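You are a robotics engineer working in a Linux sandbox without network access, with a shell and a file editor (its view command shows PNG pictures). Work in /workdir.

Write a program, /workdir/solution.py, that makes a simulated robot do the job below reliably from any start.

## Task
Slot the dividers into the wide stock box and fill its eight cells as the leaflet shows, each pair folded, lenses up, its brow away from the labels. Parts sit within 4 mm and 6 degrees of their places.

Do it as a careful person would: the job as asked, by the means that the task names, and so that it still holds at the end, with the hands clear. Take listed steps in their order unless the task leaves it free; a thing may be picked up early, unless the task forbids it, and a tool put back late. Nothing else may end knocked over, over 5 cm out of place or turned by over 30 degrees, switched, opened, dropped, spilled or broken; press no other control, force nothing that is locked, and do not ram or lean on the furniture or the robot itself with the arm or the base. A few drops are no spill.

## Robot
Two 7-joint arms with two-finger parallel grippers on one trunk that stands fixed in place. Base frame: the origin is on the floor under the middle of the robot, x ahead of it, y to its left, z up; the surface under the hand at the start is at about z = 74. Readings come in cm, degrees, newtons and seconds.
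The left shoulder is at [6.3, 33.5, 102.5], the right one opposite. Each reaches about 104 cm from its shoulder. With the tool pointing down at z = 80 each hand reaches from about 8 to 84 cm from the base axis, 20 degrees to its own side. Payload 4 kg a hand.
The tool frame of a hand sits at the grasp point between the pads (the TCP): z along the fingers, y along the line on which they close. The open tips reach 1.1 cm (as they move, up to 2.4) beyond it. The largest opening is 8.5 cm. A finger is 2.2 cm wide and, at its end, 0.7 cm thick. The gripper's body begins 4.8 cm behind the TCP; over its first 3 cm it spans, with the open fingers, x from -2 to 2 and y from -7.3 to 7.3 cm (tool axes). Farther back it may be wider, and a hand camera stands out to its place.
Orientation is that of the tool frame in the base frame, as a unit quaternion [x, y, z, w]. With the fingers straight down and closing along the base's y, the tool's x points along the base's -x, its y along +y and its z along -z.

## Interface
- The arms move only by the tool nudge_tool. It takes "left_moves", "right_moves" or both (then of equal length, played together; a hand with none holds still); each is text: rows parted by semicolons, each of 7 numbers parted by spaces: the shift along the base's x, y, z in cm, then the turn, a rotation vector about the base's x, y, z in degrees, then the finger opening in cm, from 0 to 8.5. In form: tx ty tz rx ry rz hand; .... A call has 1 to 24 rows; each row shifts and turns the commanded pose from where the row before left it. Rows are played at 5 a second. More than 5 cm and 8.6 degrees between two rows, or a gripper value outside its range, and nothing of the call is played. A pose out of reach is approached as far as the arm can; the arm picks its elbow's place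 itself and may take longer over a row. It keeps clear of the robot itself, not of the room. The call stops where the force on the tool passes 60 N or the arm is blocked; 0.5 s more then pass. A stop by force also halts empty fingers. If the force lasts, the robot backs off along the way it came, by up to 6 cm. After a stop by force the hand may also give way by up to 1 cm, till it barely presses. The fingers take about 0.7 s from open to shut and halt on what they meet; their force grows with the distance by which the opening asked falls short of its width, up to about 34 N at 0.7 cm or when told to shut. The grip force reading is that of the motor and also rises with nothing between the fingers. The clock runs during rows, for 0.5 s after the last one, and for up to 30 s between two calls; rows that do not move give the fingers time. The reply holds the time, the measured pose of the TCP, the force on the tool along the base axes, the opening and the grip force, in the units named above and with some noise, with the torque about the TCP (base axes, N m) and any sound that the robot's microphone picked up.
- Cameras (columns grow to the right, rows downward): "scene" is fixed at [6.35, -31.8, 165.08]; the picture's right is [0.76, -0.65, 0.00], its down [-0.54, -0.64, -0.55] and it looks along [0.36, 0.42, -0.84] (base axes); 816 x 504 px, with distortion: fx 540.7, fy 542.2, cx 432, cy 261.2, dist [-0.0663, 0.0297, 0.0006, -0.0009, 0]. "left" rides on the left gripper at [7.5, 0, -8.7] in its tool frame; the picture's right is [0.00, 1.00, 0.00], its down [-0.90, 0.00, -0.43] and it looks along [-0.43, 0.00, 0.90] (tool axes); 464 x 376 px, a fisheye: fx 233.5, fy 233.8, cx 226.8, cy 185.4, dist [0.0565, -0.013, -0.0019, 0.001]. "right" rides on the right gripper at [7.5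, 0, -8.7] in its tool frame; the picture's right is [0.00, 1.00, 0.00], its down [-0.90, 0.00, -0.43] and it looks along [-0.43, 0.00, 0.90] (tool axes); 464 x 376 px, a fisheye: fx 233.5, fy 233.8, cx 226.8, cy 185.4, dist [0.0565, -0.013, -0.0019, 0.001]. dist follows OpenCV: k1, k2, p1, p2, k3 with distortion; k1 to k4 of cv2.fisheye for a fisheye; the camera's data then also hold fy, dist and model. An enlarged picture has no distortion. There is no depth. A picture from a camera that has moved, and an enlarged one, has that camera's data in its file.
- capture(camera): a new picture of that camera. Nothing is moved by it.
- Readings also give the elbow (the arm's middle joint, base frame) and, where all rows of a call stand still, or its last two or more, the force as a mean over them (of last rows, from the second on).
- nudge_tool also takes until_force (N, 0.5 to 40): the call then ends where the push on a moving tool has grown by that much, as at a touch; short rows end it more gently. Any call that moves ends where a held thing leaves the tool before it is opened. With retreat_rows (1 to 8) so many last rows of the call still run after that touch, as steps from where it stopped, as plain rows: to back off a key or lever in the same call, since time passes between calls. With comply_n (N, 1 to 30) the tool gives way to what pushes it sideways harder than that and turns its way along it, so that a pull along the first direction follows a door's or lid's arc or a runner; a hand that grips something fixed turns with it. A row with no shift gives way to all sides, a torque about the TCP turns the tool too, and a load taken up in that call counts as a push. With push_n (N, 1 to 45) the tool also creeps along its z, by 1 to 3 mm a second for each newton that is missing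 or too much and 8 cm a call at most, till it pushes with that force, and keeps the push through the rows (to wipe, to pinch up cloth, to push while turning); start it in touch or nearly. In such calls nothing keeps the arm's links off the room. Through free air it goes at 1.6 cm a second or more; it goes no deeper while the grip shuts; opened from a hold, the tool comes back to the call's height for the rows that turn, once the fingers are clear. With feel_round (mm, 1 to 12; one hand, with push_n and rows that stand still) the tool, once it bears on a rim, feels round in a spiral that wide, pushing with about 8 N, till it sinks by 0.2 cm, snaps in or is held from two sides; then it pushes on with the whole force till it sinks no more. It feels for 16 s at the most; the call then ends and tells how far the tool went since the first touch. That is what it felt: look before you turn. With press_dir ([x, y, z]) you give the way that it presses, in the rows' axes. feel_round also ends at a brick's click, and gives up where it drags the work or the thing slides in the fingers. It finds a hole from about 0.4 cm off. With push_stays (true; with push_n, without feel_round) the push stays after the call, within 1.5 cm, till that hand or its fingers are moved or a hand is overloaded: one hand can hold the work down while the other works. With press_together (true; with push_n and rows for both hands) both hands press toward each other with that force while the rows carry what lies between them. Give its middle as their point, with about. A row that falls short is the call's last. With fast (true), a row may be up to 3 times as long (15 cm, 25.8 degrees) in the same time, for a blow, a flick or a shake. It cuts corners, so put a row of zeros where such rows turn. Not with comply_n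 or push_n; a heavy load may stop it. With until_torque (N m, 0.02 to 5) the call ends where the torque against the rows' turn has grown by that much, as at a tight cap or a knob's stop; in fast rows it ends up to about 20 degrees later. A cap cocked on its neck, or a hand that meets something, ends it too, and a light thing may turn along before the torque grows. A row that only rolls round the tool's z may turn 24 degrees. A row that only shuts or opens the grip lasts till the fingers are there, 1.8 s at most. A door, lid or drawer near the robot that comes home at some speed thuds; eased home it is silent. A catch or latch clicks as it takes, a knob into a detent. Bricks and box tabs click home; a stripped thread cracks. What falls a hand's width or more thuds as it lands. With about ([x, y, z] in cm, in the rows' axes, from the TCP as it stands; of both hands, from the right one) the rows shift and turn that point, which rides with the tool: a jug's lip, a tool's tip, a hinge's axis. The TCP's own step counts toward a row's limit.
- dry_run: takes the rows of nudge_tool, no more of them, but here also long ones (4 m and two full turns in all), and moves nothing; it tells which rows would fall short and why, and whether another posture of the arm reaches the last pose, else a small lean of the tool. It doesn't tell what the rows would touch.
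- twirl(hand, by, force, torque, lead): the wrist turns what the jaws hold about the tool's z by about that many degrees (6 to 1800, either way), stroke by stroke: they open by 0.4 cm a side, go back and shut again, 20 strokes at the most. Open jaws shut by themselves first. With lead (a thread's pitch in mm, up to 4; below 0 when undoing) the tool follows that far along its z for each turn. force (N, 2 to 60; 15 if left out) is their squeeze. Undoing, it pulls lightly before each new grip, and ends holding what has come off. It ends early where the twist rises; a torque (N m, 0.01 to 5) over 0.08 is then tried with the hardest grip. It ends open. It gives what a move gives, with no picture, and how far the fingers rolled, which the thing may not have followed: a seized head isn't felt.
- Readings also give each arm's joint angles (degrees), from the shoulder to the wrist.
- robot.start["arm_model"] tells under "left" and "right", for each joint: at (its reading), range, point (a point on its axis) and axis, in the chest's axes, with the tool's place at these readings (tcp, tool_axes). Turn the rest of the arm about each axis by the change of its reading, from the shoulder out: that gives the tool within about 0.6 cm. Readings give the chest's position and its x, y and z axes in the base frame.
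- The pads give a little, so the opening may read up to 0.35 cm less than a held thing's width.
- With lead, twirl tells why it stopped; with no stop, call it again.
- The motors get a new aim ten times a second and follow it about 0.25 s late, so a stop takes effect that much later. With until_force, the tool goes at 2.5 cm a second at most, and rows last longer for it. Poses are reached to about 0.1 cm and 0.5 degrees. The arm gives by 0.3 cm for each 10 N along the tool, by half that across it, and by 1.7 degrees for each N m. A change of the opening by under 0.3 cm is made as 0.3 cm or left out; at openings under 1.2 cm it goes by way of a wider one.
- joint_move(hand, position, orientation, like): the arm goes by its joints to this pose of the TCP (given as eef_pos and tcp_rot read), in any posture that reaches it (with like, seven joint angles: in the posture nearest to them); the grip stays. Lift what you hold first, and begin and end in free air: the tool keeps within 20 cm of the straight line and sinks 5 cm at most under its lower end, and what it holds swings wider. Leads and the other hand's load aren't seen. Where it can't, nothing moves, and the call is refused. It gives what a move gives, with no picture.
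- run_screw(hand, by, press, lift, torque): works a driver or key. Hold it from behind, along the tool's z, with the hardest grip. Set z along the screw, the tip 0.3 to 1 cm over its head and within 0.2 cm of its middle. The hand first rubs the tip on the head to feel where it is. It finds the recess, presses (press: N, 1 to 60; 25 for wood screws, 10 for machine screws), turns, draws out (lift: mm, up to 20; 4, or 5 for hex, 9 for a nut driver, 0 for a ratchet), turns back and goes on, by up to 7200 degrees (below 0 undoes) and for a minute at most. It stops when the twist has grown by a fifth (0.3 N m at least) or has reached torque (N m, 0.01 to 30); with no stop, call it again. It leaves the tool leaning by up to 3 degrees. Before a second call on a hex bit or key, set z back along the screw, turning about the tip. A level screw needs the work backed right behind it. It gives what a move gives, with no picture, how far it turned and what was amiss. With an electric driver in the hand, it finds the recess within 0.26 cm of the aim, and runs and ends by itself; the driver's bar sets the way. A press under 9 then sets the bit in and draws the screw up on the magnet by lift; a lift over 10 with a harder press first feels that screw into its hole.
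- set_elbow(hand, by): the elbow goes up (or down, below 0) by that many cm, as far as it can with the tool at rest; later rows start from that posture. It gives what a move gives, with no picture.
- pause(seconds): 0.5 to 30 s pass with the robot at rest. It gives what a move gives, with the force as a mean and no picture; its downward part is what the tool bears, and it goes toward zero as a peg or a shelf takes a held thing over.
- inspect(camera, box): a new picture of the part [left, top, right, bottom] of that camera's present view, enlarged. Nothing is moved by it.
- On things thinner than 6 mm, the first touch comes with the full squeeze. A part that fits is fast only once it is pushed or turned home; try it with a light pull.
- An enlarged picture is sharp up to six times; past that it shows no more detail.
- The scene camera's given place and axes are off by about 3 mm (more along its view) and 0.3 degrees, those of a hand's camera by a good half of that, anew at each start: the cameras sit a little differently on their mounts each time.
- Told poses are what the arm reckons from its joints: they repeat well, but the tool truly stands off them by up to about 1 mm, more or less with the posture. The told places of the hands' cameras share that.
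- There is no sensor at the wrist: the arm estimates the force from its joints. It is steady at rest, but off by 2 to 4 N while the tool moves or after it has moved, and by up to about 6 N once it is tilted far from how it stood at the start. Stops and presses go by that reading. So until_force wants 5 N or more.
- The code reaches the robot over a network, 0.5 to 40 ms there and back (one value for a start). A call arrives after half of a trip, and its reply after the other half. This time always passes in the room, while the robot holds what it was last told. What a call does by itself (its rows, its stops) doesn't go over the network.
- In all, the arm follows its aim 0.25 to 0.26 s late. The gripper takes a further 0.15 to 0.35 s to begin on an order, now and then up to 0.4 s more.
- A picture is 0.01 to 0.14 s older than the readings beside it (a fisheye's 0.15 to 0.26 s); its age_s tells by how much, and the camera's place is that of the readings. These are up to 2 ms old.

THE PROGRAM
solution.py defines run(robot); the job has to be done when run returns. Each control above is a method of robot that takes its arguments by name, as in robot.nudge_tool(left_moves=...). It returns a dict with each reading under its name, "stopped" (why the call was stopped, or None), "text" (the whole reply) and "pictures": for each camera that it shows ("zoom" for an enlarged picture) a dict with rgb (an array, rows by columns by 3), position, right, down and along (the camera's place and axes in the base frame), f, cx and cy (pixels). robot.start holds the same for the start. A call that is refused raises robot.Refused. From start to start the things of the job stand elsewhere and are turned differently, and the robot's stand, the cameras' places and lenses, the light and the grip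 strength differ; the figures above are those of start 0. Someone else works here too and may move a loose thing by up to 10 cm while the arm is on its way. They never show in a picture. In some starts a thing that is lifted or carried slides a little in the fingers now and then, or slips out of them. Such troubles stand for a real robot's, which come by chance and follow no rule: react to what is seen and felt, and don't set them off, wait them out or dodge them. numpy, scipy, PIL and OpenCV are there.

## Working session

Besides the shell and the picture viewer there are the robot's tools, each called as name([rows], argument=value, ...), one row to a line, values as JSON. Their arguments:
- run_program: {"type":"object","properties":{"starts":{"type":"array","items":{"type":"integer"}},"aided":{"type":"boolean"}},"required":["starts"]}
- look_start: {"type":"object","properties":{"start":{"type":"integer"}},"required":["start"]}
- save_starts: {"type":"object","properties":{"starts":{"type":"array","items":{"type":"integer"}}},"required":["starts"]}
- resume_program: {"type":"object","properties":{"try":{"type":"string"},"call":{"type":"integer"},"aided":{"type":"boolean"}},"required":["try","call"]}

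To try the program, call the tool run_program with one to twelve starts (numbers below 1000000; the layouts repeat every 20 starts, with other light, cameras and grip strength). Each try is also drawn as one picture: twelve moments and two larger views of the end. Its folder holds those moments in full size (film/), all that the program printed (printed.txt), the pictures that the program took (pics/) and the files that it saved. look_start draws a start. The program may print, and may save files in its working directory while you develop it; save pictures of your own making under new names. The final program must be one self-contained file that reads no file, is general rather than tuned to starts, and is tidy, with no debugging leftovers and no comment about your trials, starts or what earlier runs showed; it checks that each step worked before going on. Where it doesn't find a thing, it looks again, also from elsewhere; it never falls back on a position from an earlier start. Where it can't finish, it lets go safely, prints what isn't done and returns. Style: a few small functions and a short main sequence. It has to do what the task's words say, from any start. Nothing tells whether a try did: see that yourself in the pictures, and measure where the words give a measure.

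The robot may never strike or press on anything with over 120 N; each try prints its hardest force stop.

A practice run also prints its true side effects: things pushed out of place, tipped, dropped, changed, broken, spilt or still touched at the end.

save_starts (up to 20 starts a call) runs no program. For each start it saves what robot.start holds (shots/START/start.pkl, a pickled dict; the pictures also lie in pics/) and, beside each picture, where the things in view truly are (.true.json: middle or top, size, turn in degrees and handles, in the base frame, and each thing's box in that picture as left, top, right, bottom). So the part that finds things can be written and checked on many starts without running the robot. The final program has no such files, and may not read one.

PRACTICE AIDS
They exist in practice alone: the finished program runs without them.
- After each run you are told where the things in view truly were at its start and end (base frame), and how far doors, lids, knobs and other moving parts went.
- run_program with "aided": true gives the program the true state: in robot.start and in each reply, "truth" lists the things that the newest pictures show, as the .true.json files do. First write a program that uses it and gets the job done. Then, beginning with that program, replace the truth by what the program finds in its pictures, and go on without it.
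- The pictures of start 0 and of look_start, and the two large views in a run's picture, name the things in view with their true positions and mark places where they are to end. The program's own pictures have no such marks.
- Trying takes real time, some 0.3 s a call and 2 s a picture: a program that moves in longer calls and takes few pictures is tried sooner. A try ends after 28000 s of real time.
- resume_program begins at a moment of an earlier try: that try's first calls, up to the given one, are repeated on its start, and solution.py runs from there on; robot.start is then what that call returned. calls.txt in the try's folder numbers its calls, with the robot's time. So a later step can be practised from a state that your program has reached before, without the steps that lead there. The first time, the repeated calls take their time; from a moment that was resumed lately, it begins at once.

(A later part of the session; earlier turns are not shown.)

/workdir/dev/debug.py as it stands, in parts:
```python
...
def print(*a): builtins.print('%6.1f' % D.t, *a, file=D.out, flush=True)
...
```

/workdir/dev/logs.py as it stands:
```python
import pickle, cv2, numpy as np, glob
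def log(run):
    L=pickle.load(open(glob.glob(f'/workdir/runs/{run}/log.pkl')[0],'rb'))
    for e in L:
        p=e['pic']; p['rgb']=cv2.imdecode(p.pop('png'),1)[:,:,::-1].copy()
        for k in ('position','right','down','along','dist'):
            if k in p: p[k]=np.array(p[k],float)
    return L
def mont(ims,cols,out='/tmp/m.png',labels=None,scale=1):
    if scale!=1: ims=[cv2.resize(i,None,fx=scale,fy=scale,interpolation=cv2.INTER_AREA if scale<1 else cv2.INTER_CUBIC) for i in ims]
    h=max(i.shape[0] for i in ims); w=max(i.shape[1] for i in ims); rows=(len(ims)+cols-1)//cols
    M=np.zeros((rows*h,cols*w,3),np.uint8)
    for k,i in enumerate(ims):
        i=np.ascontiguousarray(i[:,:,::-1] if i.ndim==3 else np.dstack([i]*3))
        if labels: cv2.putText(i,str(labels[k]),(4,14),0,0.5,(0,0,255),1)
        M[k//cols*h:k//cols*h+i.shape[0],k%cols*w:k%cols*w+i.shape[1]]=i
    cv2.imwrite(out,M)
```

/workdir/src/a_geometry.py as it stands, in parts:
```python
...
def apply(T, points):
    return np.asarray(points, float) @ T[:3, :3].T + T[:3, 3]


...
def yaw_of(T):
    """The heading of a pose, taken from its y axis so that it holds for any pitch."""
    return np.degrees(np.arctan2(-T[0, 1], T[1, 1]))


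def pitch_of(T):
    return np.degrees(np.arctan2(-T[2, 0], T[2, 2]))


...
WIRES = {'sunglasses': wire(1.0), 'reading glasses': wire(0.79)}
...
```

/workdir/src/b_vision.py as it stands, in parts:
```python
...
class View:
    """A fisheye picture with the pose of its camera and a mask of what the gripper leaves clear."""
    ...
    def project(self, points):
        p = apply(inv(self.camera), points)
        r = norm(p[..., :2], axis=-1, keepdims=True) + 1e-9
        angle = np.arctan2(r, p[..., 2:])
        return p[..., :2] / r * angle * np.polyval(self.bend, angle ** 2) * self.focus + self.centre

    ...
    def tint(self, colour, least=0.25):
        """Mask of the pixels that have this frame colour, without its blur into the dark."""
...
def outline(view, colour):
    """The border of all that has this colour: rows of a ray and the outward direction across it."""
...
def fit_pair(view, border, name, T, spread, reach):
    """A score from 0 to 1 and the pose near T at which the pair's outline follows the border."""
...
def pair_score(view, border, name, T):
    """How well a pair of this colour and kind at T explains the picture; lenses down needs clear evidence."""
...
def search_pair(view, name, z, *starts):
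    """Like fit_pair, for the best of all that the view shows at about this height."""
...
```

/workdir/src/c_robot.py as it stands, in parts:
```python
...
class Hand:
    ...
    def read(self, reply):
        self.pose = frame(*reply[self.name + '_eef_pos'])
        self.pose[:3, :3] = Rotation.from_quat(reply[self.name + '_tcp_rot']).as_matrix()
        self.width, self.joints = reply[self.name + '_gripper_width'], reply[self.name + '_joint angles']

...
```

```bash
cd /workdir; cat src/d_steps.py
```

```text
# ---------------------------------------------------------------- the dividers

ATTEMPTS = 7
FINGERTIP = frame(z=-2.4)


def in_box(bench, T):
    return np.all(abs((inv(bench.box) @ T)[:2, 3]) < (13.2, 17.7))


def next_spare(bench, kind):
    """The rough pose of the divider of this kind that stands nearest to the box."""
    around = bench.box @ frame(z=DIVIDER_HEIGHT - RIM_OVER_BOARD, yaw=yaw_of(SEATS[kind, 'middle']))
    if not bench.spares.get(kind):
        if kind in bench.spares:
            bench.survey()
        found = [T for T in search_dividers(bench.views, around, DIVIDER_LENGTH[kind]) if not in_box(bench, T)]
        bench.spares[kind] = sorted(found[:4], key=lambda T: norm(difference(around, T)[:2]))
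    if not bench.spares[kind]:
        raise Failed('none is to be seen')
    return bench.spares[kind].pop(0)


def plan_divider(bench, kind, T, seat):
    """A hand, which way round it faces along the divider, and its grasp, clear of the crossing dividers."""
    options = []
    shifts = (0, -3, 3, -6) if kind == 'brown' else (-2.2, 2.7, -6, 6, -9)
    for hand, yaw, shift, pitch in product(bench.hands, (0, 180), shifts, (15, 5, 25, 35)):
        facing, grasp = frame(yaw=yaw), frame(shift, 0, -2, pitch=-pitch) @ DOWN @ FINGERTIP
        poses = [up(place @ facing @ grasp, height) for place in (T, seat) for height in (0, LIFT)]
        if bench.allows(hand, *poses):
            twist = max(abs(hand.wrist(P)[2]) for P in poses)
            options.append((-abs(shift) - abs(pitch - 15) / 8 - twist / 40 - (hand is not bench.hand), (hand, facing, grasp)))
    if not options:
        raise Failed('no hand reaches both it and its place')
    return best_of(options)[1]


def stands_at(T, place, length, rise=0.65):
    """Whether both ends of a divider are where they would be in this place."""
    _, y, z = apply(inv(place) @ T, [[-length / 2, 0, 0], [length / 2, 0, 0]]).T
    return abs(y).max() < 0.45 and -1.2 < z.min() and z.max() < rise


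def locate_divider(bench, kind, T, hand):
    """The pose of the divider near T, from one view beside it and one straight over it."""
    length, inside, y = DIVIDER_LENGTH[kind], in_box(bench, T), (inv(bench.box) @ T)[1, 3]
    open_side = -bench.box[:3, 0] if kind == 'white' else bench.box[:3, 1] * (-1 if inside and y < -5 else 1)
    side, hands, slack = np.sign(T[:3, 1] @ open_side), None if inside else [hand], 0.6 if inside else 1.1
    for aside, height in ((10, 20), (8, 19), (12, 23)):
        with suppress(Failed):
            beside = bench.look(T @ frame(0 if inside else length / 2), side * aside, height, hands)
            over = sight_plane(bench.look(T, 0, height, hands), T, length, -slack, slack)
            top = bench.box[2, 3] + DIVIDER_HEIGHT - (BOX_DEPTH if inside else RIM_OVER_BOARD)
            level = divider_in_planes(T, length, [over, (0, 0, 1, -top)])
            found = divider_in_planes(T, length, [over, sight_plane(beside, level, length, *sorted([0.6 * side, -2 * side]))])
            if inside:
                return found
            if -1.5 < found[2, 3] - top < 2.5:
                return (level if stands_at(found, level, length, 0.95) else found) @ frame(divider_shift(beside, found, length))
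    raise Failed('it does not stand where it was')


def take_divider(bench, hand, T, grasp):
    """Lifts the divider and returns the grasp as it came about."""
    tool = T @ grasp
    bench.travel(hand, DIVIDER_OPENING, up(tool, 7), up(tool, 3))
    if hand.feel(up(tool, 2.8), tool) > 1.25:
        raise Failed('the fingers did not come down beside it')
    hand.take(0.1, 0.6)
    hand.move(up(hand.source, LIFT), step=2)
    return inv(T) @ hand.source


def insert_divider(bench, kind, place, facing, grasp):
    """Lets the end that hangs lower in first, leans it on its wall, and levels the other end in."""
    hand, tilt, shift = bench.hand, np.degrees(1.7 / DIVIDER_LENGTH[kind]), (grasp @ inv(FINGERTIP))[0, 3]
    low = -np.sign(shift if abs(shift) > 1 else facing[0, 0])
    short = 0.4 if place in ('left', 'right') else -0.2  # next to a wall the fingers need the room over the rim
    hand.move(up(bench.box @ SEATS[kind, place] @ facing @ grasp, LIFT - 0.4))
    bench.glance()
    foot = bench.box @ SEATS[kind, place] @ facing @ frame(z=-DIVIDER_HEIGHT)
    way = [foot @ frame(low * x, 0, z, pitch=low * pitch) @ frame(z=DIVIDER_HEIGHT) @ grasp for x, z, pitch in (
        (-0.2, 6.5, tilt), (-0.2, 3.25, tilt), (0.2, 3.25, tilt), (0.2, 2.3, 0), (0.1, 2, 0), (0.1, short, 0))]
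    hand.move(way[0])
    if hand.feel(*way) + short > 0.9 or hand.width < 0.1:
        raise Failed('it did not go down')
    hand.let_go()


def slot_divider(bench, kind, place):
    """Brings a divider to its seat and measures that it stands there."""
    T = rack = None
    for _ in range(ATTEMPTS):
        try:
            rough, T = next_spare(bench, kind) if T is None else T, None
            hand, facing, grasp = plan_divider(bench, kind, rough, bench.box @ SEATS[kind, place])
            T = locate_divider(bench, kind, rough @ facing, hand) @ facing
            if stands_at(T, bench.box @ SEATS[kind, place], DIVIDER_LENGTH[kind]):
                ends = apply(SEATS[kind, place], np.outer([-0.45, 0.45], [DIVIDER_LENGTH[kind], 0, 0]))
                bench.tops = np.vstack([bench.tops, stripe(*ends, 0.3)])
                return
            rack = rack if in_box(bench, T) else T
            grasp = take_divider(bench, hand, T @ facing, grasp)
            T, hand.source = rack, rack @ facing @ grasp
            insert_divider(bench, kind, place, facing, grasp)
            T = bench.box @ SEATS[kind, place]
        except Failed as failure:
            print(f'{place} {kind} divider: {failure}')
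            bench.recover()
    raise Failed(f'the {place} {kind} divider is not in its place')


# ---------------------------------------------------------------- the glasses

TIP, DEPTH, JAW, CARRY = 2.05, 1.0, PAIR_OPENING / 2, 4.8
# Pad, rib, links and body with camera, in the tool's axes: x from, x to, |y| from, |y| to, and z of the front face.
GRIPPER = np.array([(-1.1, 1.1, JAW, JAW + 0.75, TIP), (-0.75, 0.75, JAW, JAW + 1, TIP - 0.6),
                    (-2, 2, JAW, JAW + 3, TIP - 4.9), (-4.5, 10, -4.5, 4.5, -6.8)])
CORNERS = np.array([(x, y * side, part[4]) for part in GRIPPER[2:] for x in part[:2] for y in part[2:4] for side in (1, -1)] +
                   [(x, y, -31) for x in (-5, 5) for y in (-5, 5)])


def distances(tool, points):
    """How far each point stays from the gripper as it comes in along its fingers to this pose."""
    x, y, z = apply(inv(tool), points).T[:, :, None]
    sides = GRIPPER[:, 0] - x, x - GRIPPER[:, 1], GRIPPER[:, 2] - abs(y), abs(y) - GRIPPER[:, 3], z - GRIPPER[:, 4]
    return np.max(sides, axis=0).min(1)


def crowding(bench, tool):
    """A cost for tilting the tool and for coming near the table, the cells' walls or the leaflet behind the racks."""
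    tool = inv(bench.box) @ tool
    x, y, z = apply(tool, CORNERS).T
    walls = WALLS[norm(WALLS - tool[:3, 3], axis=1) < 13]
    room = min(distances(tool, walls).min(initial=1) - 0.15, z.min() + RIM_OVER_BOARD - 0.5)
    leaflet = np.minimum(x - 26 - z / 2, (30 - abs(y)) / 2).max().clip(0, 5)
    return np.degrees(np.arccos(min(1, -tool[2, 2]))) / 20 + shortage(room) + leaflet / 2


def shortage(room):
    return 8 * max(0.15 - room, 0) + 60 * max(-0.15 - room, 0)


def pair_grasps(T, kind):
    """Costs and ways to take one lens between the nose gap and the outer rim, leaning away from the end of the cell."""
    lying = 15 * round(pitch_of(T) / 15)
    for side, x, lean, pitch, flip in product((1, -1), (-1.3, -0.8, -1.7), (7.5, 3, -12), range(-60, 61, 15), (0, 180)):
        depth = 0.55 + abs(lean + 3) / 23 - 0.9 * abs(np.sin(np.radians(pitch)) * np.cos(np.radians(lying)))
        grasp = (frame(x, 3.4 * side, 0.45, roll=lean * side) @ frame(pitch=pitch - lying) @ frame(yaw=flip) @
                 DOWN @ frame(z=depth - TIP))
        room = (distances(grasp, WIRES[kind][:, :3]) - WIRES[kind][:, 3]).min()
        yield shortage(room + 0.15) + 0.6 * (x != -1.3) + (lean != 7.5) + 0.7 * (side < 0), grasp


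def resting_places(bench, name, T):
    """Where to put down a pair that cannot go to its cell in one grasp: on a spot that was freed, or righted in place."""
    others = [S for other, S in bench.seen.items() if other != name and not in_box(bench, S)]
    spots = [frame(*S[:3, 3], yaw_of(bench.box)) for S in bench.spots.values()
             if abs(pitch_of(S)) < 10 and all(norm(difference(S, other)[:2] / (6, 15)) > 1 for other in others)][:4]
    balls = WIRES[name[1]]
    if abs(pitch_of(T)) > 35 and not in_box(bench, T):
        spots.append(frame(*T[:2, 3], (apply(T, balls[:, :3])[:, 2] - balls[:, 3]).min() + PAIR_HEIGHT, yaw_of(T)))
    for pitch in (0, 25 * np.sign(pitch_of(T))) if abs(pitch_of(T)) < 135 else (90, -90, 105):
        lying = frame(pitch=pitch) @ RESTING
        height = (balls[:, 3] - apply(lying, balls[:, :3])[:, 2]).max() - PAIR_HEIGHT
        for yaw in (0, 180):
            yield [spot @ frame(z=height, yaw=yaw) @ lying for spot in spots]


def plan_pair(bench, name, T, view, tried):
    """A hand, a grasp and a resting place for a pair; the place is None where it can go straight to its cell."""
    border = np.vstack([outline(view, colour) for colour in ROWS])
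    others = view.ground(border[wire_gaps(view, border, T, WIRES[name[1]])[3] > 0.6], T[2, 3] + 0.4)
    others = others[norm(others - T[:3, 3], axis=1) < 12]
    picks = []
    for cost, grasp in pair_grasps(T, name[1]):
        cost += crowding(bench, T @ grasp) + min(np.sum(distances(T @ grasp, others) < 0.2) / 5, 4)
        cost += sum(norm(difference(grasp, old) / [1, 1, 1, 20, 20, 500]) < 0.3 for old in tried)
        picks += [(cost + abs(hand.wrist(T @ grasp)[2]) / 150 + 0.3 * (hand is not bench.hand), hand, grasp)
                  for hand in bench.hands if cost < 12 and bench.allows(hand, T @ grasp @ frame(z=-7), T @ grasp, up(T @ grasp, LIFT))]
    for places in ([None], *resting_places(bench, name, T)):
        options = []
        for (cost, hand, grasp), place in product(picks, places):
            tool = (bench.box @ CELLS[name] if place is None else place) @ grasp
            if bench.allows(hand, tool, up(tool, LIFT)) and (crowded := crowding(bench, tool)) < 4:
                options.append((-cost - crowded - abs(hand.wrist(tool)[2]) / 150, (hand, grasp, place)))
        if options:
            return best_of(options)[1]
    raise Failed('no hand can take it where it lies')


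def places_to_look(bench, name):
    """Where a pair was last seen, then where the survey shows one like it, then where a new survey does."""
    if name in bench.seen:
        yield bench.seen.pop(name)
    for again in (False, True):
        if again:
            bench.survey()
        found = [search_pair(view, name, bench.box[2, 3] - RIM_OVER_BOARD + PAIR_HEIGHT) for view in bench.views]
        while (best := best_of(found))[0] > 0.3:
            yield best[1]
            found = [(score, T) for score, T in found if score and norm(difference(T, best[1])[:3]) > 4]


def locate_pair(bench, name):
    """The pose of a pair, measured from straight above it, and that view."""
    for T in places_to_look(bench, name):
        for height in (21, 20, 19):
            with suppress(Failed):
                view = bench.look(frame(*T[:3, 3], yaw_of(bench.box)), height=height)
                score, found = search_pair(view, name, T[2, 3], T)
                if score < 0.4:
                    break
                moved, T = norm(found[:3, 3] - T[:3, 3]), found
                if moved < 1.5 and score > 0.65:
                    bench.seen[name] = T
                    return T, view
    raise Failed('it is not to be seen')


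def confirm_pair(hand, name, T):
    """The pose of a pair from close by; it has to be where it was seen from above."""
    view = hand.view()
    score, found = fit_pair(view, outline(view, name[0]), name, T, [0.3, 0.3, 0.25, 2, 4, 3], 0.6)
    if score < 0.28 or norm(difference(T, found)[:3]) > 0.8:
        raise Failed('it has moved')
    return found


def take_pair(bench, hand, name, T, grasp):
    bench.travel(hand, PAIR_OPENING, T @ grasp @ frame(z=-7), T @ grasp @ frame(z=-2.8))
    T = confirm_pair(hand, name, T)
    if hand.feel(T @ grasp @ frame(z=-2.6), T @ grasp) > 0.4:
        raise Failed('the fingers did not come down beside its lens')
    confirm_pair(hand, name, T)
    hand.take(4.3, 5.5)
    hand.move(up(hand.pose, bench.box[2, 3] + CARRY - T[2, 3]), step=2)


def held_grasps(view, hand, name, grasp):
    """The grasp as the camera shows it, and the same with the pair's sag between the pads partly left uncorrected."""
    border, pads = outline(view, name[0]), frame(z=TIP - DEPTH)
    starts = [hand.pose @ pads @ frame(pitch=sag) @ inv(grasp @ pads) for sag in (0, 20, -20, 45, -45)]
    score, T = best_of(fit_pair(view, border, name, T, [0.5, 0.3, 0.5, 5, 15, 5], 0.7) for T in starts)
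    actual = inv(T) @ hand.pose if score > 0.4 else grasp
    sag = difference(grasp, actual)[4]
    return [actual @ pads @ frame(pitch=-sag * share) @ inv(pads) for share in (0, 0.5, 1)]


def set_pair_down(bench, name, grasp, place):
    """Lowers the held pair by touch into its cell, or onto a resting place."""
    hand = bench.hand
    for _ in range(3):
        target = bench.box @ CELLS[name] if place is None else place
        over = up(target @ grasp, bench.box[2, 3] + CARRY - target[2, 3])
        hand.move(up(hand.pose, max(0, over[2, 3] - hand.pose[2, 3])), over)
        grasps = held_grasps(bench.glance(), hand, name, grasp)
        target = bench.box @ CELLS[name] if place is None else place
        tool = min((target @ actual for actual in grasps), key=lambda T: crowding(bench, T))
        hand.move(up(tool, 5.5))
        if hand.feel(up(tool, 5.3), up(tool, -0.1)) < (0.8 if place is None else 1.5):
            bench.seen[name] = target
            return hand.let_go()
    raise Failed('it did not go down')


def is_home(T, cell, slack):
    x, y, z, roll, pitch, yaw = difference(cell, T)
    return norm([x, y]) < slack and abs(yaw) < 13 * slack and abs(z) < 0.9 and norm([roll, pitch]) < 7


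def fill_cell(bench, name):
    """Brings a pair to its cell until it is measured to lie there; tells whether it does."""
    tried = []
    for attempt in range(ATTEMPTS):
        try:
            T, view = locate_pair(bench, name)
            if is_home(T, bench.box @ CELLS[name], 0.31 if attempt == 1 else 0.37):
                return True
            hand, grasp, place = plan_pair(bench, name, T, view, tried)
            tried.append(grasp)
            if not in_box(bench, T):
                bench.spots.setdefault(name, T)
            take_pair(bench, hand, name, T, grasp)
            set_pair_down(bench, name, grasp, place)
        except Failed as failure:
            print(f'{" ".join(name)}: {failure}')
            bench.recover()
    return False


# ---------------------------------------------------------------- the job

def do_job(bench):
    bench.find_box()
    bench.calibrate()
    bench.survey()
    for kind, place in SEATS:
        slot_divider(bench, kind, place)
    for kind in COLUMNS:
        for name in [(colour, kind) for colour in ROWS if not fill_cell(bench, (colour, kind))]:
            fill_cell(bench, name)
    missing = [' '.join(name) for name in CELLS if not fill_cell(bench, name)]
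    if missing:
        raise Failed('not in their cells: ' + ', '.join(missing))


def run(robot):
    bench = Bench(robot)
    try:
        do_job(bench)
        print('Done: all dividers and all pairs are in their places.')
    except (Failed, robot.Refused) as failure:
        print(f'The box is not finished: {failure}.')
    with suppress(Failed, robot.Refused):
        bench.hand.put_back()
        if bench.box is not None:
            bench.park(bench.hand)
```

```bash
cd /workdir; cat dev/debug.py; cat dev/brief.sh; cat dev/show.py; cat dev/plan.py; for s in 22 37 38; do echo ==== $s; cat runs/017_start$s/out.txt | cut -c1-200 | wc; done
```

```text
# ======== development wrapper
import builtins, pickle, time, traceback
class D: pass
class Cap(BaseException): pass
def print(*a): builtins.print('%6.1f' % D.t, *a, file=D.out, flush=True)
def _f(a, n=2): return '[' + ' '.join('%.*f' % (n, v) for v in np.ravel(a)) + ']'
class _Robot:
    def __init__(s, r): s.r, s.start, s.Refused, s.n = r, r.start, r.Refused, 0
    def __getattr__(s, n):
        def f(**k):
            if D.t > D.cap: raise Cap()
            r = getattr(s.r, n)(**k); s.n += 1; D.t = r.get('t', D.t); D.calls = s.n
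            if n == 'capture':
                pic = dict(r['pictures'][k['camera']]); pic['png'] = cv2.imencode('.png', pic.pop('rgb')[:, :, ::-1])[1]
                D.truth = r.get('truth') or []
                h = [h for h in D.bench.hands if h.name == k['camera']][0]
                tag = [f.name for f in traceback.extract_stack() if f.name not in ('f', 'view', 'glance', 'look', 'g', '<genexpr>', 'best_of')][-1]
                D.log.append(dict(tag=tag, cur=D.cur, hand=h.name, pic=pic, tool=h.pose.copy(), mount=h.mount.copy(), box=D.bench.box, width=h.width, truth=D.truth, t=D.t, call=s.n))
                _note()
            else:
                D.reply = r
                if D.bench.box is not None: D.el = max(D.el, apply(inv(D.bench.box), r['left_elbow'])[1])
                h = D.bench.hand.name
                D.J.append((s.n, D.t, h, r[h + '_eef_pos'], r[h + '_tcp_rot'], r[h + '_joint angles'], r[h + '_elbow'], r[h + '_ft_force']))
                if n != 'nudge_tool' and D.t > 20: print('   ', n, h, _f(D.bench.hand.joints, 0), '->', _f(r[h + '_joint angles'], 0))
                if r['stopped']: print('    stop call', s.n, h, r[h + '_eef_pos'], 'F', r[h + '_ft_force'], 'w', r[h + '_gripper_width'], r['stopped'][11:60])
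            return r
        return f
def _true(name, near):
    l = sorted([t for t in D.truth if t['name'] == name], key=lambda t: norm(np.array(t['centre']) - near))
    return l[0] if l else None
def _note():
    for t in D.truth:
        if t['name'] == 'wide stock box': D.box = frame(*t['centre'][:2], 78.4, (t['yaw'] + 45) % 90 - 45)
        if 'glasses' in t['name']:
            o = D.known.get(t['name'])
            if o and t['name'] != D.cur and norm(np.subtract(o['centre'], t['centre'])) > 0.25: print('  TRUTH moved', t['name'], o['centre'], t['centre'], t['yaw'], t['tilt'])
            D.known[t['name']] = t
def _boxerr(): return _f(difference(D.box, D.bench.box)[[0, 1, 2, 5]]) if any(t['name'] == 'wide stock box' for t in D.truth) else ''
def _pairerr(name, T):
    t = _true(' '.join(name), T[:3, 3])
    if t is None: return ''
    return 'err ' + _f(np.r_[T[:3, 3] - t['centre'], (yaw_of(T) - t['yaw'] - 90 + 180) % 360 - 180]) + ' tilt %.0f/%.0f' % (np.degrees(np.arccos(T[2, 2])), t['tilt'])
def _wrap(owner, name, after=None, before=None):
    old = owner[name] if isinstance(owner, dict) else getattr(owner, name)
    def g(*a, **k):
        if before: before(*a, **k)
        r = old(*a, **k)
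        if after: after(r, *a, **k)
        return r
    owner.__setitem__(name, g) if isinstance(owner, dict) else setattr(owner, name, g)
_G = globals()
def _cur(c): D.cur = c; print('==', c, 'call', D.calls)
def _div(T, bench, kind, rough, hand):
    t = _true(kind + ' divider', T[:3, 3] - [0, 0, 2.1]); s = ''
    if t: s = 'err ' + _f(apply(inv(T), np.add(t['centre'], [0, 0, 2.1]))) + ' true top %.1f tilt %d' % (t['foot_top_z'][1], t['tilt'])
    E = inv(bench.box) @ T
    print('  divider at', _f(E[:3, 3]), 'yaw %.1f pitch %.1f' % (yaw_of(E), pitch_of(E)), 'from rough', _f(difference(rough, T)[:3]), s, 'box', _boxerr())
def _loc(r, bench, name):
    print('  located score %.2f' % D.score, 'to cell', _f(difference(bench.box @ CELLS[name], r[0])), _pairerr(name, r[0]), 'box', _boxerr())
def _fitbox(r, view, T, *a, **k):
    D.log[-1]['support'] = r[0]
    if r[0] < 0.85 and D.bench.box is not None: print('    box support %.2f' % r[0], D.log[-1]['tag'], len(D.log) - 1)
def _score(r, *a): D.score = r[0]
def _best(r, *a): D.best = r
def _held(r, view, hand, name, grasp):
    print('  held score %.2f' % D.best[0], _f(difference(grasp, r[0])), 'w', hand.width, _pairerr(name, hand.pose @ inv(r[0])), 'box', _boxerr())
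def _feel(r, hand, *p):
    if abs(r) > 0.15: print('    feel left %.2f' % r, 'w', hand.width)
def _go(r, hand, *p, **k):
    if not r and not D.reply['stopped']: print('    SHORT', hand.name, _f(hand.pose[:3, 3]), _f(p[-1][:3, 3]), _f(hand.joints, 0), _f(hand.wrist(p[-1]), 0))
def _plan(r, bench, name, T, *a):
    print('  plan', r[0].name, 'grasp', _f((r[1] @ frame(z=TIP - DEPTH))[:3, 3]), 'axis', _f(r[1][:3, 2]), 'flip', r[1][0, 0] < 0, 'place', None if r[2] is None else (_f((inv(bench.box) @ r[2])[:3, 3]), round(pitch_of(r[2]))))
_wrap(_G, 'slot_divider', before=lambda b, k, p: _cur(k + ' divider ' + p))
_wrap(_G, 'fill_cell', before=lambda b, n: _cur(' '.join(n)))
_wrap(_G, 'locate_divider', _div)
_wrap(_G, 'stands_at', lambda r, T, P, L, *a: abs(difference(P, T)[1]) < 2 and print('    ends', _f(apply(inv(P) @ T, [[-L / 2, 0, 0], [L / 2, 0, 0]])[:, 1:]), r))
_wrap(_G, 'plan_divider', lambda r, *a: print('  plan', r[0].name, 'yaw', round(yaw_of(r[1])), 'grasp', _f(r[2][:3, 3])))
_wrap(_G, 'locate_pair', _loc)
_wrap(_G, 'plan_pair', _plan)
_wrap(_G, 'fit_box', _fitbox)
_wrap(_G, 'fit_pair', _score)
_wrap(_G, 'best_of', _best)
_wrap(_G, 'held_grasps', _held)
_wrap(_G, 'confirm_pair', lambda r, h, n, T: print('  confirm %.2f' % D.score, _f(difference(T, r)), _pairerr(n, r)))
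_wrap(Hand, 'feel', _feel)
_wrap(Hand, 'go', _go)
_wrap(Bench, 'find_box', lambda r, b: print('box', _f(b.box[:3, 3]), '%.1f' % yaw_of(b.box), _boxerr()))
_wrap(Bench, 'calibrate', lambda r, b: print('calibrated', _f(b.box[:3, 3]), '%.1f' % yaw_of(b.box), _boxerr()))
_wrap(Bench, 'survey', lambda r, b: print('survey', len(b.views)))
_wrap(Bench, '__init__', lambda r, b, robot: setattr(D, 'bench', b))
_run = run
def run(robot):
    D.out, D.t, D.log, D.truth, D.known, D.cur, D.box, D.el, D.calls = open('out.txt', 'w'), 0, [], [], {}, None, None, 0, 0
    D.cap, D.J = 1000, []
    t0, c0 = time.time(), time.process_time()
    try: _run(_Robot(robot))
    except Cap: print('TIME CAP')
    except Exception: print(traceback.format_exc())
    finally:
        print('real %.0f cpu %.0f calls %d pics %d elbow %.0f' % (time.time() - t0, time.process_time() - c0, D.calls, len(D.log), D.el))
        pickle.dump(D.log, open('log.pkl', 'wb')); pickle.dump(D.J, open('joints.pkl', 'wb'))
#!/bin/bash
grep -v '    ends\|^left_\|^right_\|^r$\|^[a-z_]*$' /workdir/runs/$1/out.txt | cut -c1-170 | sed 's/row [0-9]* (.* hand): the force.*//; s/ box $//; s/ t: .*//'
import sys; sys.path.insert(0,'/workdir/dev')
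from logs import *
ims=[];lab=[];cache={}
cols,scale=int(sys.argv[1]),float(sys.argv[2])
for a in sys.argv[3:]:
    r,i=a.split(':')
    if r not in cache: cache[r]=log(r)
    for k in i.split(','):
        e=cache[r][int(k)]; ims.append(e['pic']['rgb']); lab.append('%s %s %s'%(r,k,e['tag']))
mont(ims,cols,labels=lab,scale=scale)
import sys, json, glob, pickle
for f in ('a_geometry','b_vision','c_robot','d_steps'): exec(open('/workdir/src/%s.py'%f).read())
class R: pass
def load(n):
    r=R(); r.start=pickle.load(open(f'/workdir/shots/{n}/start.pkl','rb')); b=Bench(r)
    th={}
    for f in glob.glob(f'/workdir/shots/{n}/pics/*.true.json'):
        d=json.load(open(f)); d=d['things'] if isinstance(d,dict) and 'things' in d else d
        for t in d: th[(t['name'],tuple(t['centre']))]=t
    th=list(th.values()); bx=min([t for t in th if t['name']=='white divider'],key=lambda t:t['centre'][0])
    b.box=frame(*bx['centre'][:2],78.4,(bx['yaw']+45)%90-45)@frame(-14.6)
    return b,th
outline=lambda v,c: np.zeros((1,6))
class V:
    def ground(s,b,z): return np.zeros((0,3))
wire_gaps=lambda *a:[np.zeros(4)]*4
if __name__=='__main__':
  for n in map(int,sys.argv[1:]):
    b,th=load(n); print(n,'box',b.box[:2,3],round(yaw_of(b.box)))
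    def look(T,**k):
        got=[]
        b.travel=lambda h,o,tool:got.append((h,tool)); b.glance=lambda:None
        try: b.look(T,**k); h,tool=got[0]; return '%s%d/%d'%(h.name[0],pitch_of(tool@DOWN),h.wrist(tool)[3])
        except Failed: return 'NONE'
    print('  cell looks',[look(b.box@frame(ROWS[c],COLUMNS[k],-1.8)) for c,k in CELLS])
    s=''
    for name in CELLS:
        t=[t for t in th if t['name']==' '.join(name)]
        if not t: s+=' ?'; continue
        t=t[0]; T=frame(*t['centre'],t['yaw']+90)@(RESTING if t['tilt']<20 else frame(pitch=66)@RESTING)
        try:
            h,g,p=plan_pair(b,name,T,V(),[]); b.hand=h; b.spots[name]=T
            s+=' | %s %s y%+d p%d b%d,%d%s'%(h.name[0],look(frame(*T[:3,3],yaw_of(b.box))),np.sign(g[1,3]),np.degrees(np.arctan2(g[0,2],-g[2,2])),h.wrist(T@g)[3],h.wrist(b.box@CELLS[name]@g)[3],'' if p is None else ' STAGE %s p%d b%d'%((inv(b.box)@p)[:2,3].round(),pitch_of(p),h.wrist(p@g)[3]))
        except Failed: s+=' | FAIL'
    print(s)
==== 22
    326    5278   27353
==== 37
    190    2732   15365
==== 38
    273    4231   22776
```

```bash
cd /workdir; dev/brief.sh 017_start37 | tail -75
```

```text
 422.5   located score 0.91 to cell [-0.06 0.02 0.37 0.08 0.03 0.56] err [-0.07 -0.12 0.31 0.59] tilt 5/5
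 422.5 == yellow reading glasses call 272
 430.6   located score 0.90 to cell [12.04 -20.29 1.24 0.36 0.17 1.91] err [-0.06 -0.13 0.00 -0.06] tilt 5/5
 430.6   plan right grasp [-1.30 3.40 0.44] axis [0.00 0.13 -0.99] flip False place None
 432.9   confirm 0.93 [0.03 0.13 -0.02 -0.77 -0.55 0.47] err [-0.04 -0.00 -0.01 0.40] tilt 4/5
 434.8   confirm 0.93 [-0.04 -0.01 -0.01 0.23 -0.09 -0.20] err [-0.07 -0.01 -0.02 0.21] tilt 4/5
 440.5     box support 0.76 set_pair_down 84
 440.5   held score 0.87 [-0.04 0.00 -0.07 -0.05 0.72 -0.87] w 4.96 err [0.01 -0.02 -0.01 -0.43] tilt 4/4
 448.9   located score 0.85 to cell [-0.05 0.01 0.63 1.46 0.05 0.42] err [0.05 -0.03 0.53 -0.42] tilt 6/5
 448.9 == red reading glasses call 289
 454.6     set_elbow left [21 8 41 112 -6 62 23] -> [21 8 41 112 -6 62 23]
 456.9   located score 0.84 to cell [34.96 39.39 -2.21 0.89 68.68 -18.71] err [0.07 0.22 1.85 -0.80] tilt 69/66
 456.9   plan left grasp [-1.40 -3.41 0.51] axis [0.87 0.10 -0.49] flip True place ('[9.03 25.86 -1.61]', 25)
 462.5   confirm 0.76 [0.10 -0.02 -0.64 2.27 -1.87 0.91] err [-0.49 0.32 1.53 -2.57] tilt 67/66
 464.6   confirm 0.81 [0.46 0.15 -0.20 -0.19 0.03 -2.47] err [-0.46 0.44 1.02 -3.35] tilt 67/66
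 468.6 red reading glasses: the fingers did not close on it
 472.3     set_elbow left [22 67 61 41 -48 95 -139] -> [14 61 26 40 -18 88 -150]
 481.4   located score 0.84 to cell [35.66 41.19 -2.30 -2.09 69.68 -17.39] err [0.03 0.28 1.89 -0.17] tilt 70/66
 481.4 red reading glasses: no hand can take it where it lies
 487.9   located score 0.83 to cell [35.51 41.27 -2.14 -2.48 69.65 -17.22] err [0.08 0.23 2.03 -0.12] tilt 70/66
 487.9 red reading glasses: no hand can take it where it lies
 494.4   located score 0.83 to cell [35.90 41.12 -2.20 -1.22 69.54 -17.04] err [0.11 0.31 1.95 -0.01] tilt 70/66
 494.4 red reading glasses: no hand can take it where it lies
 501.1   located score 0.83 to cell [35.47 41.21 -2.28 -2.28 69.70 -17.12] err [0.03 0.21 1.87 -0.10] tilt 70/66
 501.1 red reading glasses: no hand can take it where it lies
 507.8   located score 0.83 to cell [35.49 41.29 -2.24 -1.58 69.81 -16.69] err [0.08 0.19 1.96 -0.17] tilt 70/66
 507.8 red reading glasses: no hand can take it where it lies
 514.5   located score 0.83 to cell [35.57 41.10 -2.10 -1.67 69.44 -17.05] err [0.11 0.16 2.11 -0.26] tilt 70/66
 514.5 red reading glasses: no hand can take it where it lies
 517.9 == red reading glasses call 329
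 521.1   located score 0.82 to cell [35.54 41.26 -2.02 -2.30 69.82 -17.23] err [0.08 0.20 2.20 -0.17] tilt 70/66
 521.1 red reading glasses: no hand can take it where it lies
 527.8   located score 0.83 to cell [35.60 41.20 -2.10 -1.38 69.61 -16.93] err [0.08 0.13 2.07 -0.35] tilt 70/66
 527.8 red reading glasses: no hand can take it where it lies
 534.4   located score 0.83 to cell [35.60 41.17 -2.08 -1.32 69.59 -16.65] err [0.08 0.16 2.07 -0.22] tilt 70/66
 534.4 red reading glasses: no hand can take it where it lies
 541.0   located score 0.82 to cell [35.54 41.19 -1.96 -1.93 69.49 -17.15] err [0.09 0.14 2.18 -0.35] tilt 70/66
 541.0 red reading glasses: no hand can take it where it lies
 547.5   located score 0.83 to cell [35.59 41.29 -2.01 -1.80 69.60 -16.96] err [0.09 0.23 2.16 -0.18] tilt 70/66
 547.5 red reading glasses: no hand can take it where it lies
 554.2   located score 0.83 to cell [35.54 41.19 -2.03 -2.10 69.69 -17.39] err [0.08 0.14 2.12 -0.35] tilt 70/66
 554.2 red reading glasses: no hand can take it where it lies
 560.7   located score 0.84 to cell [35.48 41.21 -2.09 -1.59 69.42 -16.69] err [0.01 0.25 2.07 -0.09] tilt 70/66
 560.7 red reading glasses: no hand can take it where it lies
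 564.1 == blue sunglasses call 357
 565.8   located score 0.90 to cell [-0.11 -0.06 0.05 -0.07 -0.11 -0.32] err [0.03 -0.01 -0.03 -0.26] tilt 4/5
 565.8 == green sunglasses call 359
 567.5   located score 0.91 to cell [0.02 -0.30 0.32 0.06 -0.05 0.38] err [-0.13 0.02 0.22 0.26] tilt 5/5
 567.5 == yellow sunglasses call 361
 569.1   located score 0.88 to cell [-0.12 -0.07 0.36 0.83 -0.03 0.89] err [-0.02 0.07 0.26 -0.13] tilt 5/5 box [-0.05 0.03 -0.09 -0.02]
 569.1 == red sunglasses call 363
 570.8   located score 0.90 to cell [-0.14 0.05 0.41 0.26 -0.09 -0.25] err [-0.07 -0.00 0.29 -0.38] tilt 5/5 box [-0.10 0.01 -0.12 -0.12]
 570.8 == blue reading glasses call 365
 573.0   located score 0.91 to cell [0.18 -0.02 0.34 -0.61 -0.03 0.05] err [-0.05 -0.09 0.29 -0.20] tilt 4/5
 573.0 == green reading glasses call 367
 574.6   located score 0.91 to cell [-0.06 0.01 0.42 0.89 -0.01 0.56] err [-0.04 -0.15 0.38 0.45] tilt 5/5
 574.6 == yellow reading glasses call 369
 576.2   located score 0.87 to cell [-0.05 0.00 0.58 1.46 -0.01 0.55] err [-0.05 -0.01 0.51 -0.62] tilt 6/5
 576.2 == red reading glasses call 371
 580.1   located score 0.83 to cell [35.54 41.19 -2.12 -1.90 69.74 -17.03] err [0.06 0.17 2.11 -0.23] tilt 70/66
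 580.1 red reading glasses: no hand can take it where it lies
 586.6   located score 0.84 to cell [35.60 41.18 -2.28 -0.68 69.16 -15.98] err [0.05 0.19 1.93 -0.10] tilt 70/66
 586.6 red reading glasses: no hand can take it where it lies
 592.9   located score 0.83 to cell [35.54 41.30 -2.15 -1.69 69.43 -16.75] err [0.13 0.30 2.08 -0.14] tilt 70/66
 592.9 red reading glasses: no hand can take it where it lies
 599.3   located score 0.84 to cell [35.64 41.29 -2.17 -1.75 69.52 -16.88] err [0.08 0.39 2.04 -0.03] tilt 70/66
 599.3 red reading glasses: no hand can take it where it lies
 605.6   located score 0.83 to cell [35.57 41.22 -2.02 -1.78 69.45 -16.95] err [0.07 0.25 2.16 -0.18] tilt 70/66
 605.6 red reading glasses: no hand can take it where it lies
 612.1   located score 0.83 to cell [35.57 41.23 -1.99 -1.58 69.58 -16.81] err [0.08 0.20 2.19 -0.18] tilt 70/66
 612.1 red reading glasses: no hand can take it where it lies
 618.5   located score 0.84 to cell [35.57 41.24 -1.99 -2.80 69.77 -17.55] err [0.12 0.21 2.17 -0.11] tilt 70/66
 618.5 red reading glasses: no hand can take it where it lies
 621.8 The box is not finished: not in their cells: red reading glasses.
 625.1 real 858 cpu 53 calls 400 pics 138 elbow 40
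```

```bash
cd /workdir; cat dev/logs.py; python - <<'E'
import sys; sys.path.insert(0,'dev')
from logs import *
L=log('017_start37')
for i,e in enumerate(L):
    if e['cur']=='red reading glasses' and i<100:
        print(i,e['tag'],e['hand'],e['tool'][:3,3].round(1),[t for t in e['truth'] if t['name']=='red reading glasses'])
E
```

```text
import pickle, cv2, numpy as np, glob
def log(run):
    L=pickle.load(open(glob.glob(f'/workdir/runs/{run}/log.pkl')[0],'rb'))
    for e in L:
        p=e['pic']; p['rgb']=cv2.imdecode(p.pop('png'),1)[:,:,::-1].copy()
        for k in ('position','right','down','along','dist'):
            if k in p: p[k]=np.array(p[k],float)
    return L
def mont(ims,cols,out='/tmp/m.png',labels=None,scale=1):
    if scale!=1: ims=[cv2.resize(i,None,fx=scale,fy=scale,interpolation=cv2.INTER_AREA if scale<1 else cv2.INTER_CUBIC) for i in ims]
    h=max(i.shape[0] for i in ims); w=max(i.shape[1] for i in ims); rows=(len(ims)+cols-1)//cols
    M=np.zeros((rows*h,cols*w,3),np.uint8)
    for k,i in enumerate(ims):
        i=np.ascontiguousarray(i[:,:,::-1] if i.ndim==3 else np.dstack([i]*3))
        if labels: cv2.putText(i,str(labels[k]),(4,14),0,0.5,(0,0,255),1)
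        M[k//cols*h:k//cols*h+i.shape[0],k%cols*w:k%cols*w+i.shape[1]]=i
    cv2.imwrite(out,M)
86 locate_pair left [65.8 31.8 86.9] [{'name': 'red reading glasses', 'centre': [71.0, 31.4, 75.5], 'size': [13.7, 3.5, 1.6], 'yaw': -104.0, 'tilt': 66, 'foot_top_z': [73.5, 77.5]}]
87 confirm_pair left [70.8 28.4 83. ] [{'name': 'red reading glasses', 'centre': [71.0, 31.4, 75.5], 'size': [13.7, 3.5, 1.6], 'yaw': -104.0, 'tilt': 66, 'foot_top_z': [73.5, 77.5]}]
88 confirm_pair left [69.6 28.4 79.8] [{'name': 'red reading glasses', 'centre': [71.0, 31.4, 75.5], 'size': [13.7, 3.5, 1.6], 'yaw': -104.0, 'tilt': 66, 'foot_top_z': [73.5, 77.5]}]
89 recover left [39.7 -0.5 92. ] [{'name': 'red reading glasses', 'centre': [71.7, 33.1, 75.5], 'size': [13.7, 3.5, 1.6], 'yaw': -102.0, 'tilt': 66, 'foot_top_z': [73.5, 77.5]}]
90 locate_pair left [66.  31.6 88.1] [{'name': 'red reading glasses', 'centre': [71.7, 33.1, 75.5], 'size': [13.7, 3.5, 1.6], 'yaw': -102.0, 'tilt': 66, 'foot_top_z': [73.5, 77.5]}]
91 locate_pair left [66.5 33.  87.6] [{'name': 'red reading glasses', 'centre': [71.7, 33.1, 75.5], 'size': [13.7, 3.5, 1.6], 'yaw': -102.0, 'tilt': 66, 'foot_top_z': [73.5, 77.5]}]
92 recover left [39.8 -0.4 92.1] [{'name': 'red reading glasses', 'centre': [71.7, 33.1, 75.5], 'size': [13.7, 3.5, 1.6], 'yaw': -102.0, 'tilt': 66, 'foot_top_z': [73.5, 77.5]}]
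93 locate_pair left [66.6 33.5 88.1] [{'name': 'red reading glasses', 'centre': [71.7, 33.1, 75.5], 'size': [13.7, 3.5, 1.6], 'yaw': -102.0, 'tilt': 66, 'foot_top_z': [73.5, 77.5]}]
94 recover left [39.7 -0.5 92.1] [{'name': 'red reading glasses', 'centre': [71.7, 33.1, 75.5], 'size': [13.7, 3.5, 1.6], 'yaw': -102.0, 'tilt': 66, 'foot_top_z': [73.5, 77.5]}]
95 locate_pair left [66.7 33.3 88.2] [{'name': 'red reading glasses', 'centre': [71.7, 33.1, 75.5], 'size': [13.7, 3.5, 1.6], 'yaw': -102.0, 'tilt': 66, 'foot_top_z': [73.5, 77.5]}]
96 recover left [39.8 -0.6 92.1] [{'name': 'red reading glasses', 'centre': [71.7, 33.1, 75.5], 'size': [13.7, 3.5, 1.6], 'yaw': -102.0, 'tilt': 66, 'foot_top_z': [73.5, 77.5]}]
97 locate_pair left [66.6 33.5 88.2] [{'name': 'red reading glasses', 'centre': [71.7, 33.1, 75.5], 'size': [13.7, 3.5, 1.6], 'yaw': -102.0, 'tilt': 66, 'foot_top_z': [73.5, 77.5]}]
98 recover left [39.8 -0.4 92.1] [{'name': 'red reading glasses', 'centre': [71.7, 33.1, 75.5], 'size': [13.7, 3.5, 1.6], 'yaw': -102.0, 'tilt': 66, 'foot_top_z': [73.5, 77.5]}]
99 locate_pair left [66.6 33.4 88.1] [{'name': 'red reading glasses', 'centre': [71.7, 33.1, 75.5], 'size': [13.7, 3.5, 1.6], 'yaw': -102.0, 'tilt': 66, 'foot_top_z': [73.5, 77.5]}]
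```

```bash
cd /workdir; python dev/show.py 2 1.3 017_start37:86,87,88,90; ls runs/017_start37 runs/017_start37/film
```

```text
runs/017_start37:
calls.txt
film
film.png
joints.pkl
log.pkl
out.txt
pics
printed.txt
solution.py

runs/017_start37/film:
00_0s.png
01_33s.png
02_66s.png
03_89s.png
04_115s.png
05_146s.png
06_199s.png
07_248s.png
08_312s.png
09_386s.png
10_508s.png
11_625s.png
```

View /tmp/m.png

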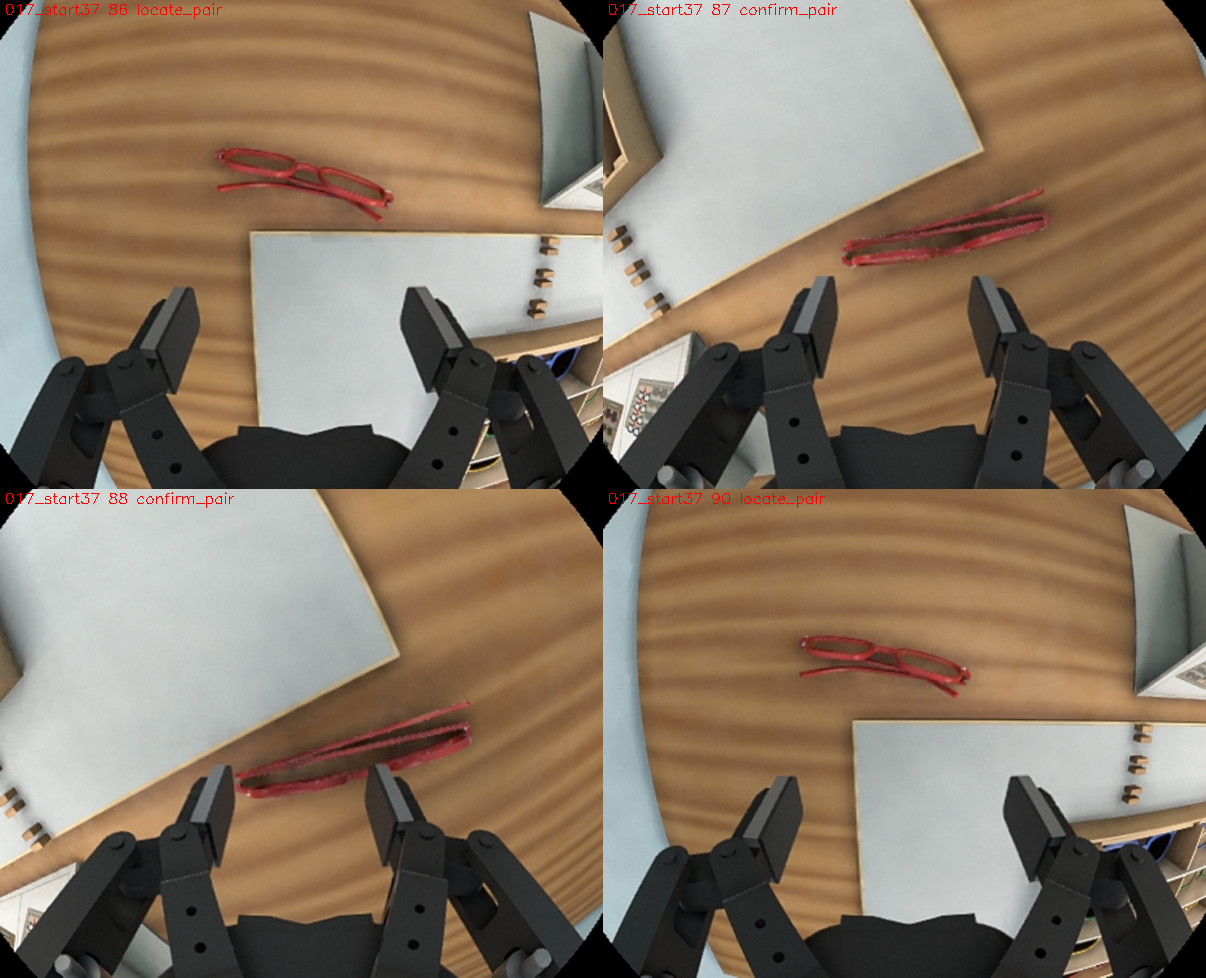

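```bash
cd /workdir; cat > dev/com.py <<'E'
import sys; sys.path.insert(0,'/workdir/dev')
from logs import *
for f in ('a_geometry','b_vision','c_robot','d_steps'): exec(open('/workdir/src/%s.py'%f).read())
np.set_printoptions(precision=2,suppress=True,linewidth=170)
def V(e): return View(e['pic'],e['tool'],e['mount'],e['width'])
def crop(e,v,Ts,name,half=60,scale=5,mask=False):
    c=v.project(Ts[0][:3,3]).astype(int); im=e['pic']['rgb'].copy()
    M=np.array([[scale,0,(half-c[0])*scale+(scale-1)/2],[0,scale,(half-c[1])*scale+(scale-1)/2]],float)
    out=cv2.warpAffine(im,M,(2*half*scale,2*half*scale),flags=cv2.INTER_CUBIC)
    if mask:
        m=cv2.warpAffine(v.tint(name[0]),M,(2*half*scale,2*half*scale),flags=cv2.INTER_NEAREST).astype(np.uint8)
        cs,_=cv2.findContours(m,cv2.RETR_LIST,cv2.CHAIN_APPROX_NONE); cv2.drawContours(out,cs,-1,(255,255,255),1)
    for T,col in zip(Ts,((0,255,0),(0,255,255),(255,0,255))):
        for p in v.project(apply(T,WIRES[name[1]][::2,:3]))@M[:,:2].T+M[:,2]: cv2.circle(out,tuple(p.round().astype(int)),1,col,-1)
    return out
E
python - <<'E'
exec(open('/workdir/dev/com.py').read())
L=log('017_start37'); name=('red','reading glasses'); ims=[]
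for i in (86,87,90):
    e=L[i]; v=V(e); s,T=search_pair(v,name,76.2); t=[t for t in e['truth'] if t['name']==' '.join(name)][0]
    print(s,T[:3,3],pitch_of(T),yaw_of(T),v.eye)
    G=T.copy(); G[:3,3]=t['centre']
    print(pair_score(v,outline(v,'red'),name,G))
    s2,G2=fit_pair(v,outline(v,'red'),name,G,[0.1,0.1,0.1,5,20,10],0.6); print(s2,G2[:3,3],pitch_of(G2))
    ims+= [crop(e,v,[T],name,90,4,True),crop(e,v,[G],name,90,4,False)]
mont(ims[:4],2)
E
```

```text
0.8372390371970223 [71.07 31.62 77.35] 69.19783146012617 -14.795296839419901 [71.14 32.12 97.05]
0.7324212121056562
0.8104458319935531 [71.04 31.52 75.59] 65.09537864392942
0.8646142044761088 [70.81 31.34 75.67] 66.60730405269831 -16.193480764248534 [65.23 30.95 92.59]
0.7509900547395968
0.8538298261628571 [70.89 31.39 75.48] 66.75860628511712
0.8318663933456194 [71.71 33.05 77.81] 69.67298016131052 -12.33193240452622 [71.35 31.9  98.21]
0.6561508908088479
0.8009983383761868 [71.77 33.19 75.6 ] 66.04570642224482
```

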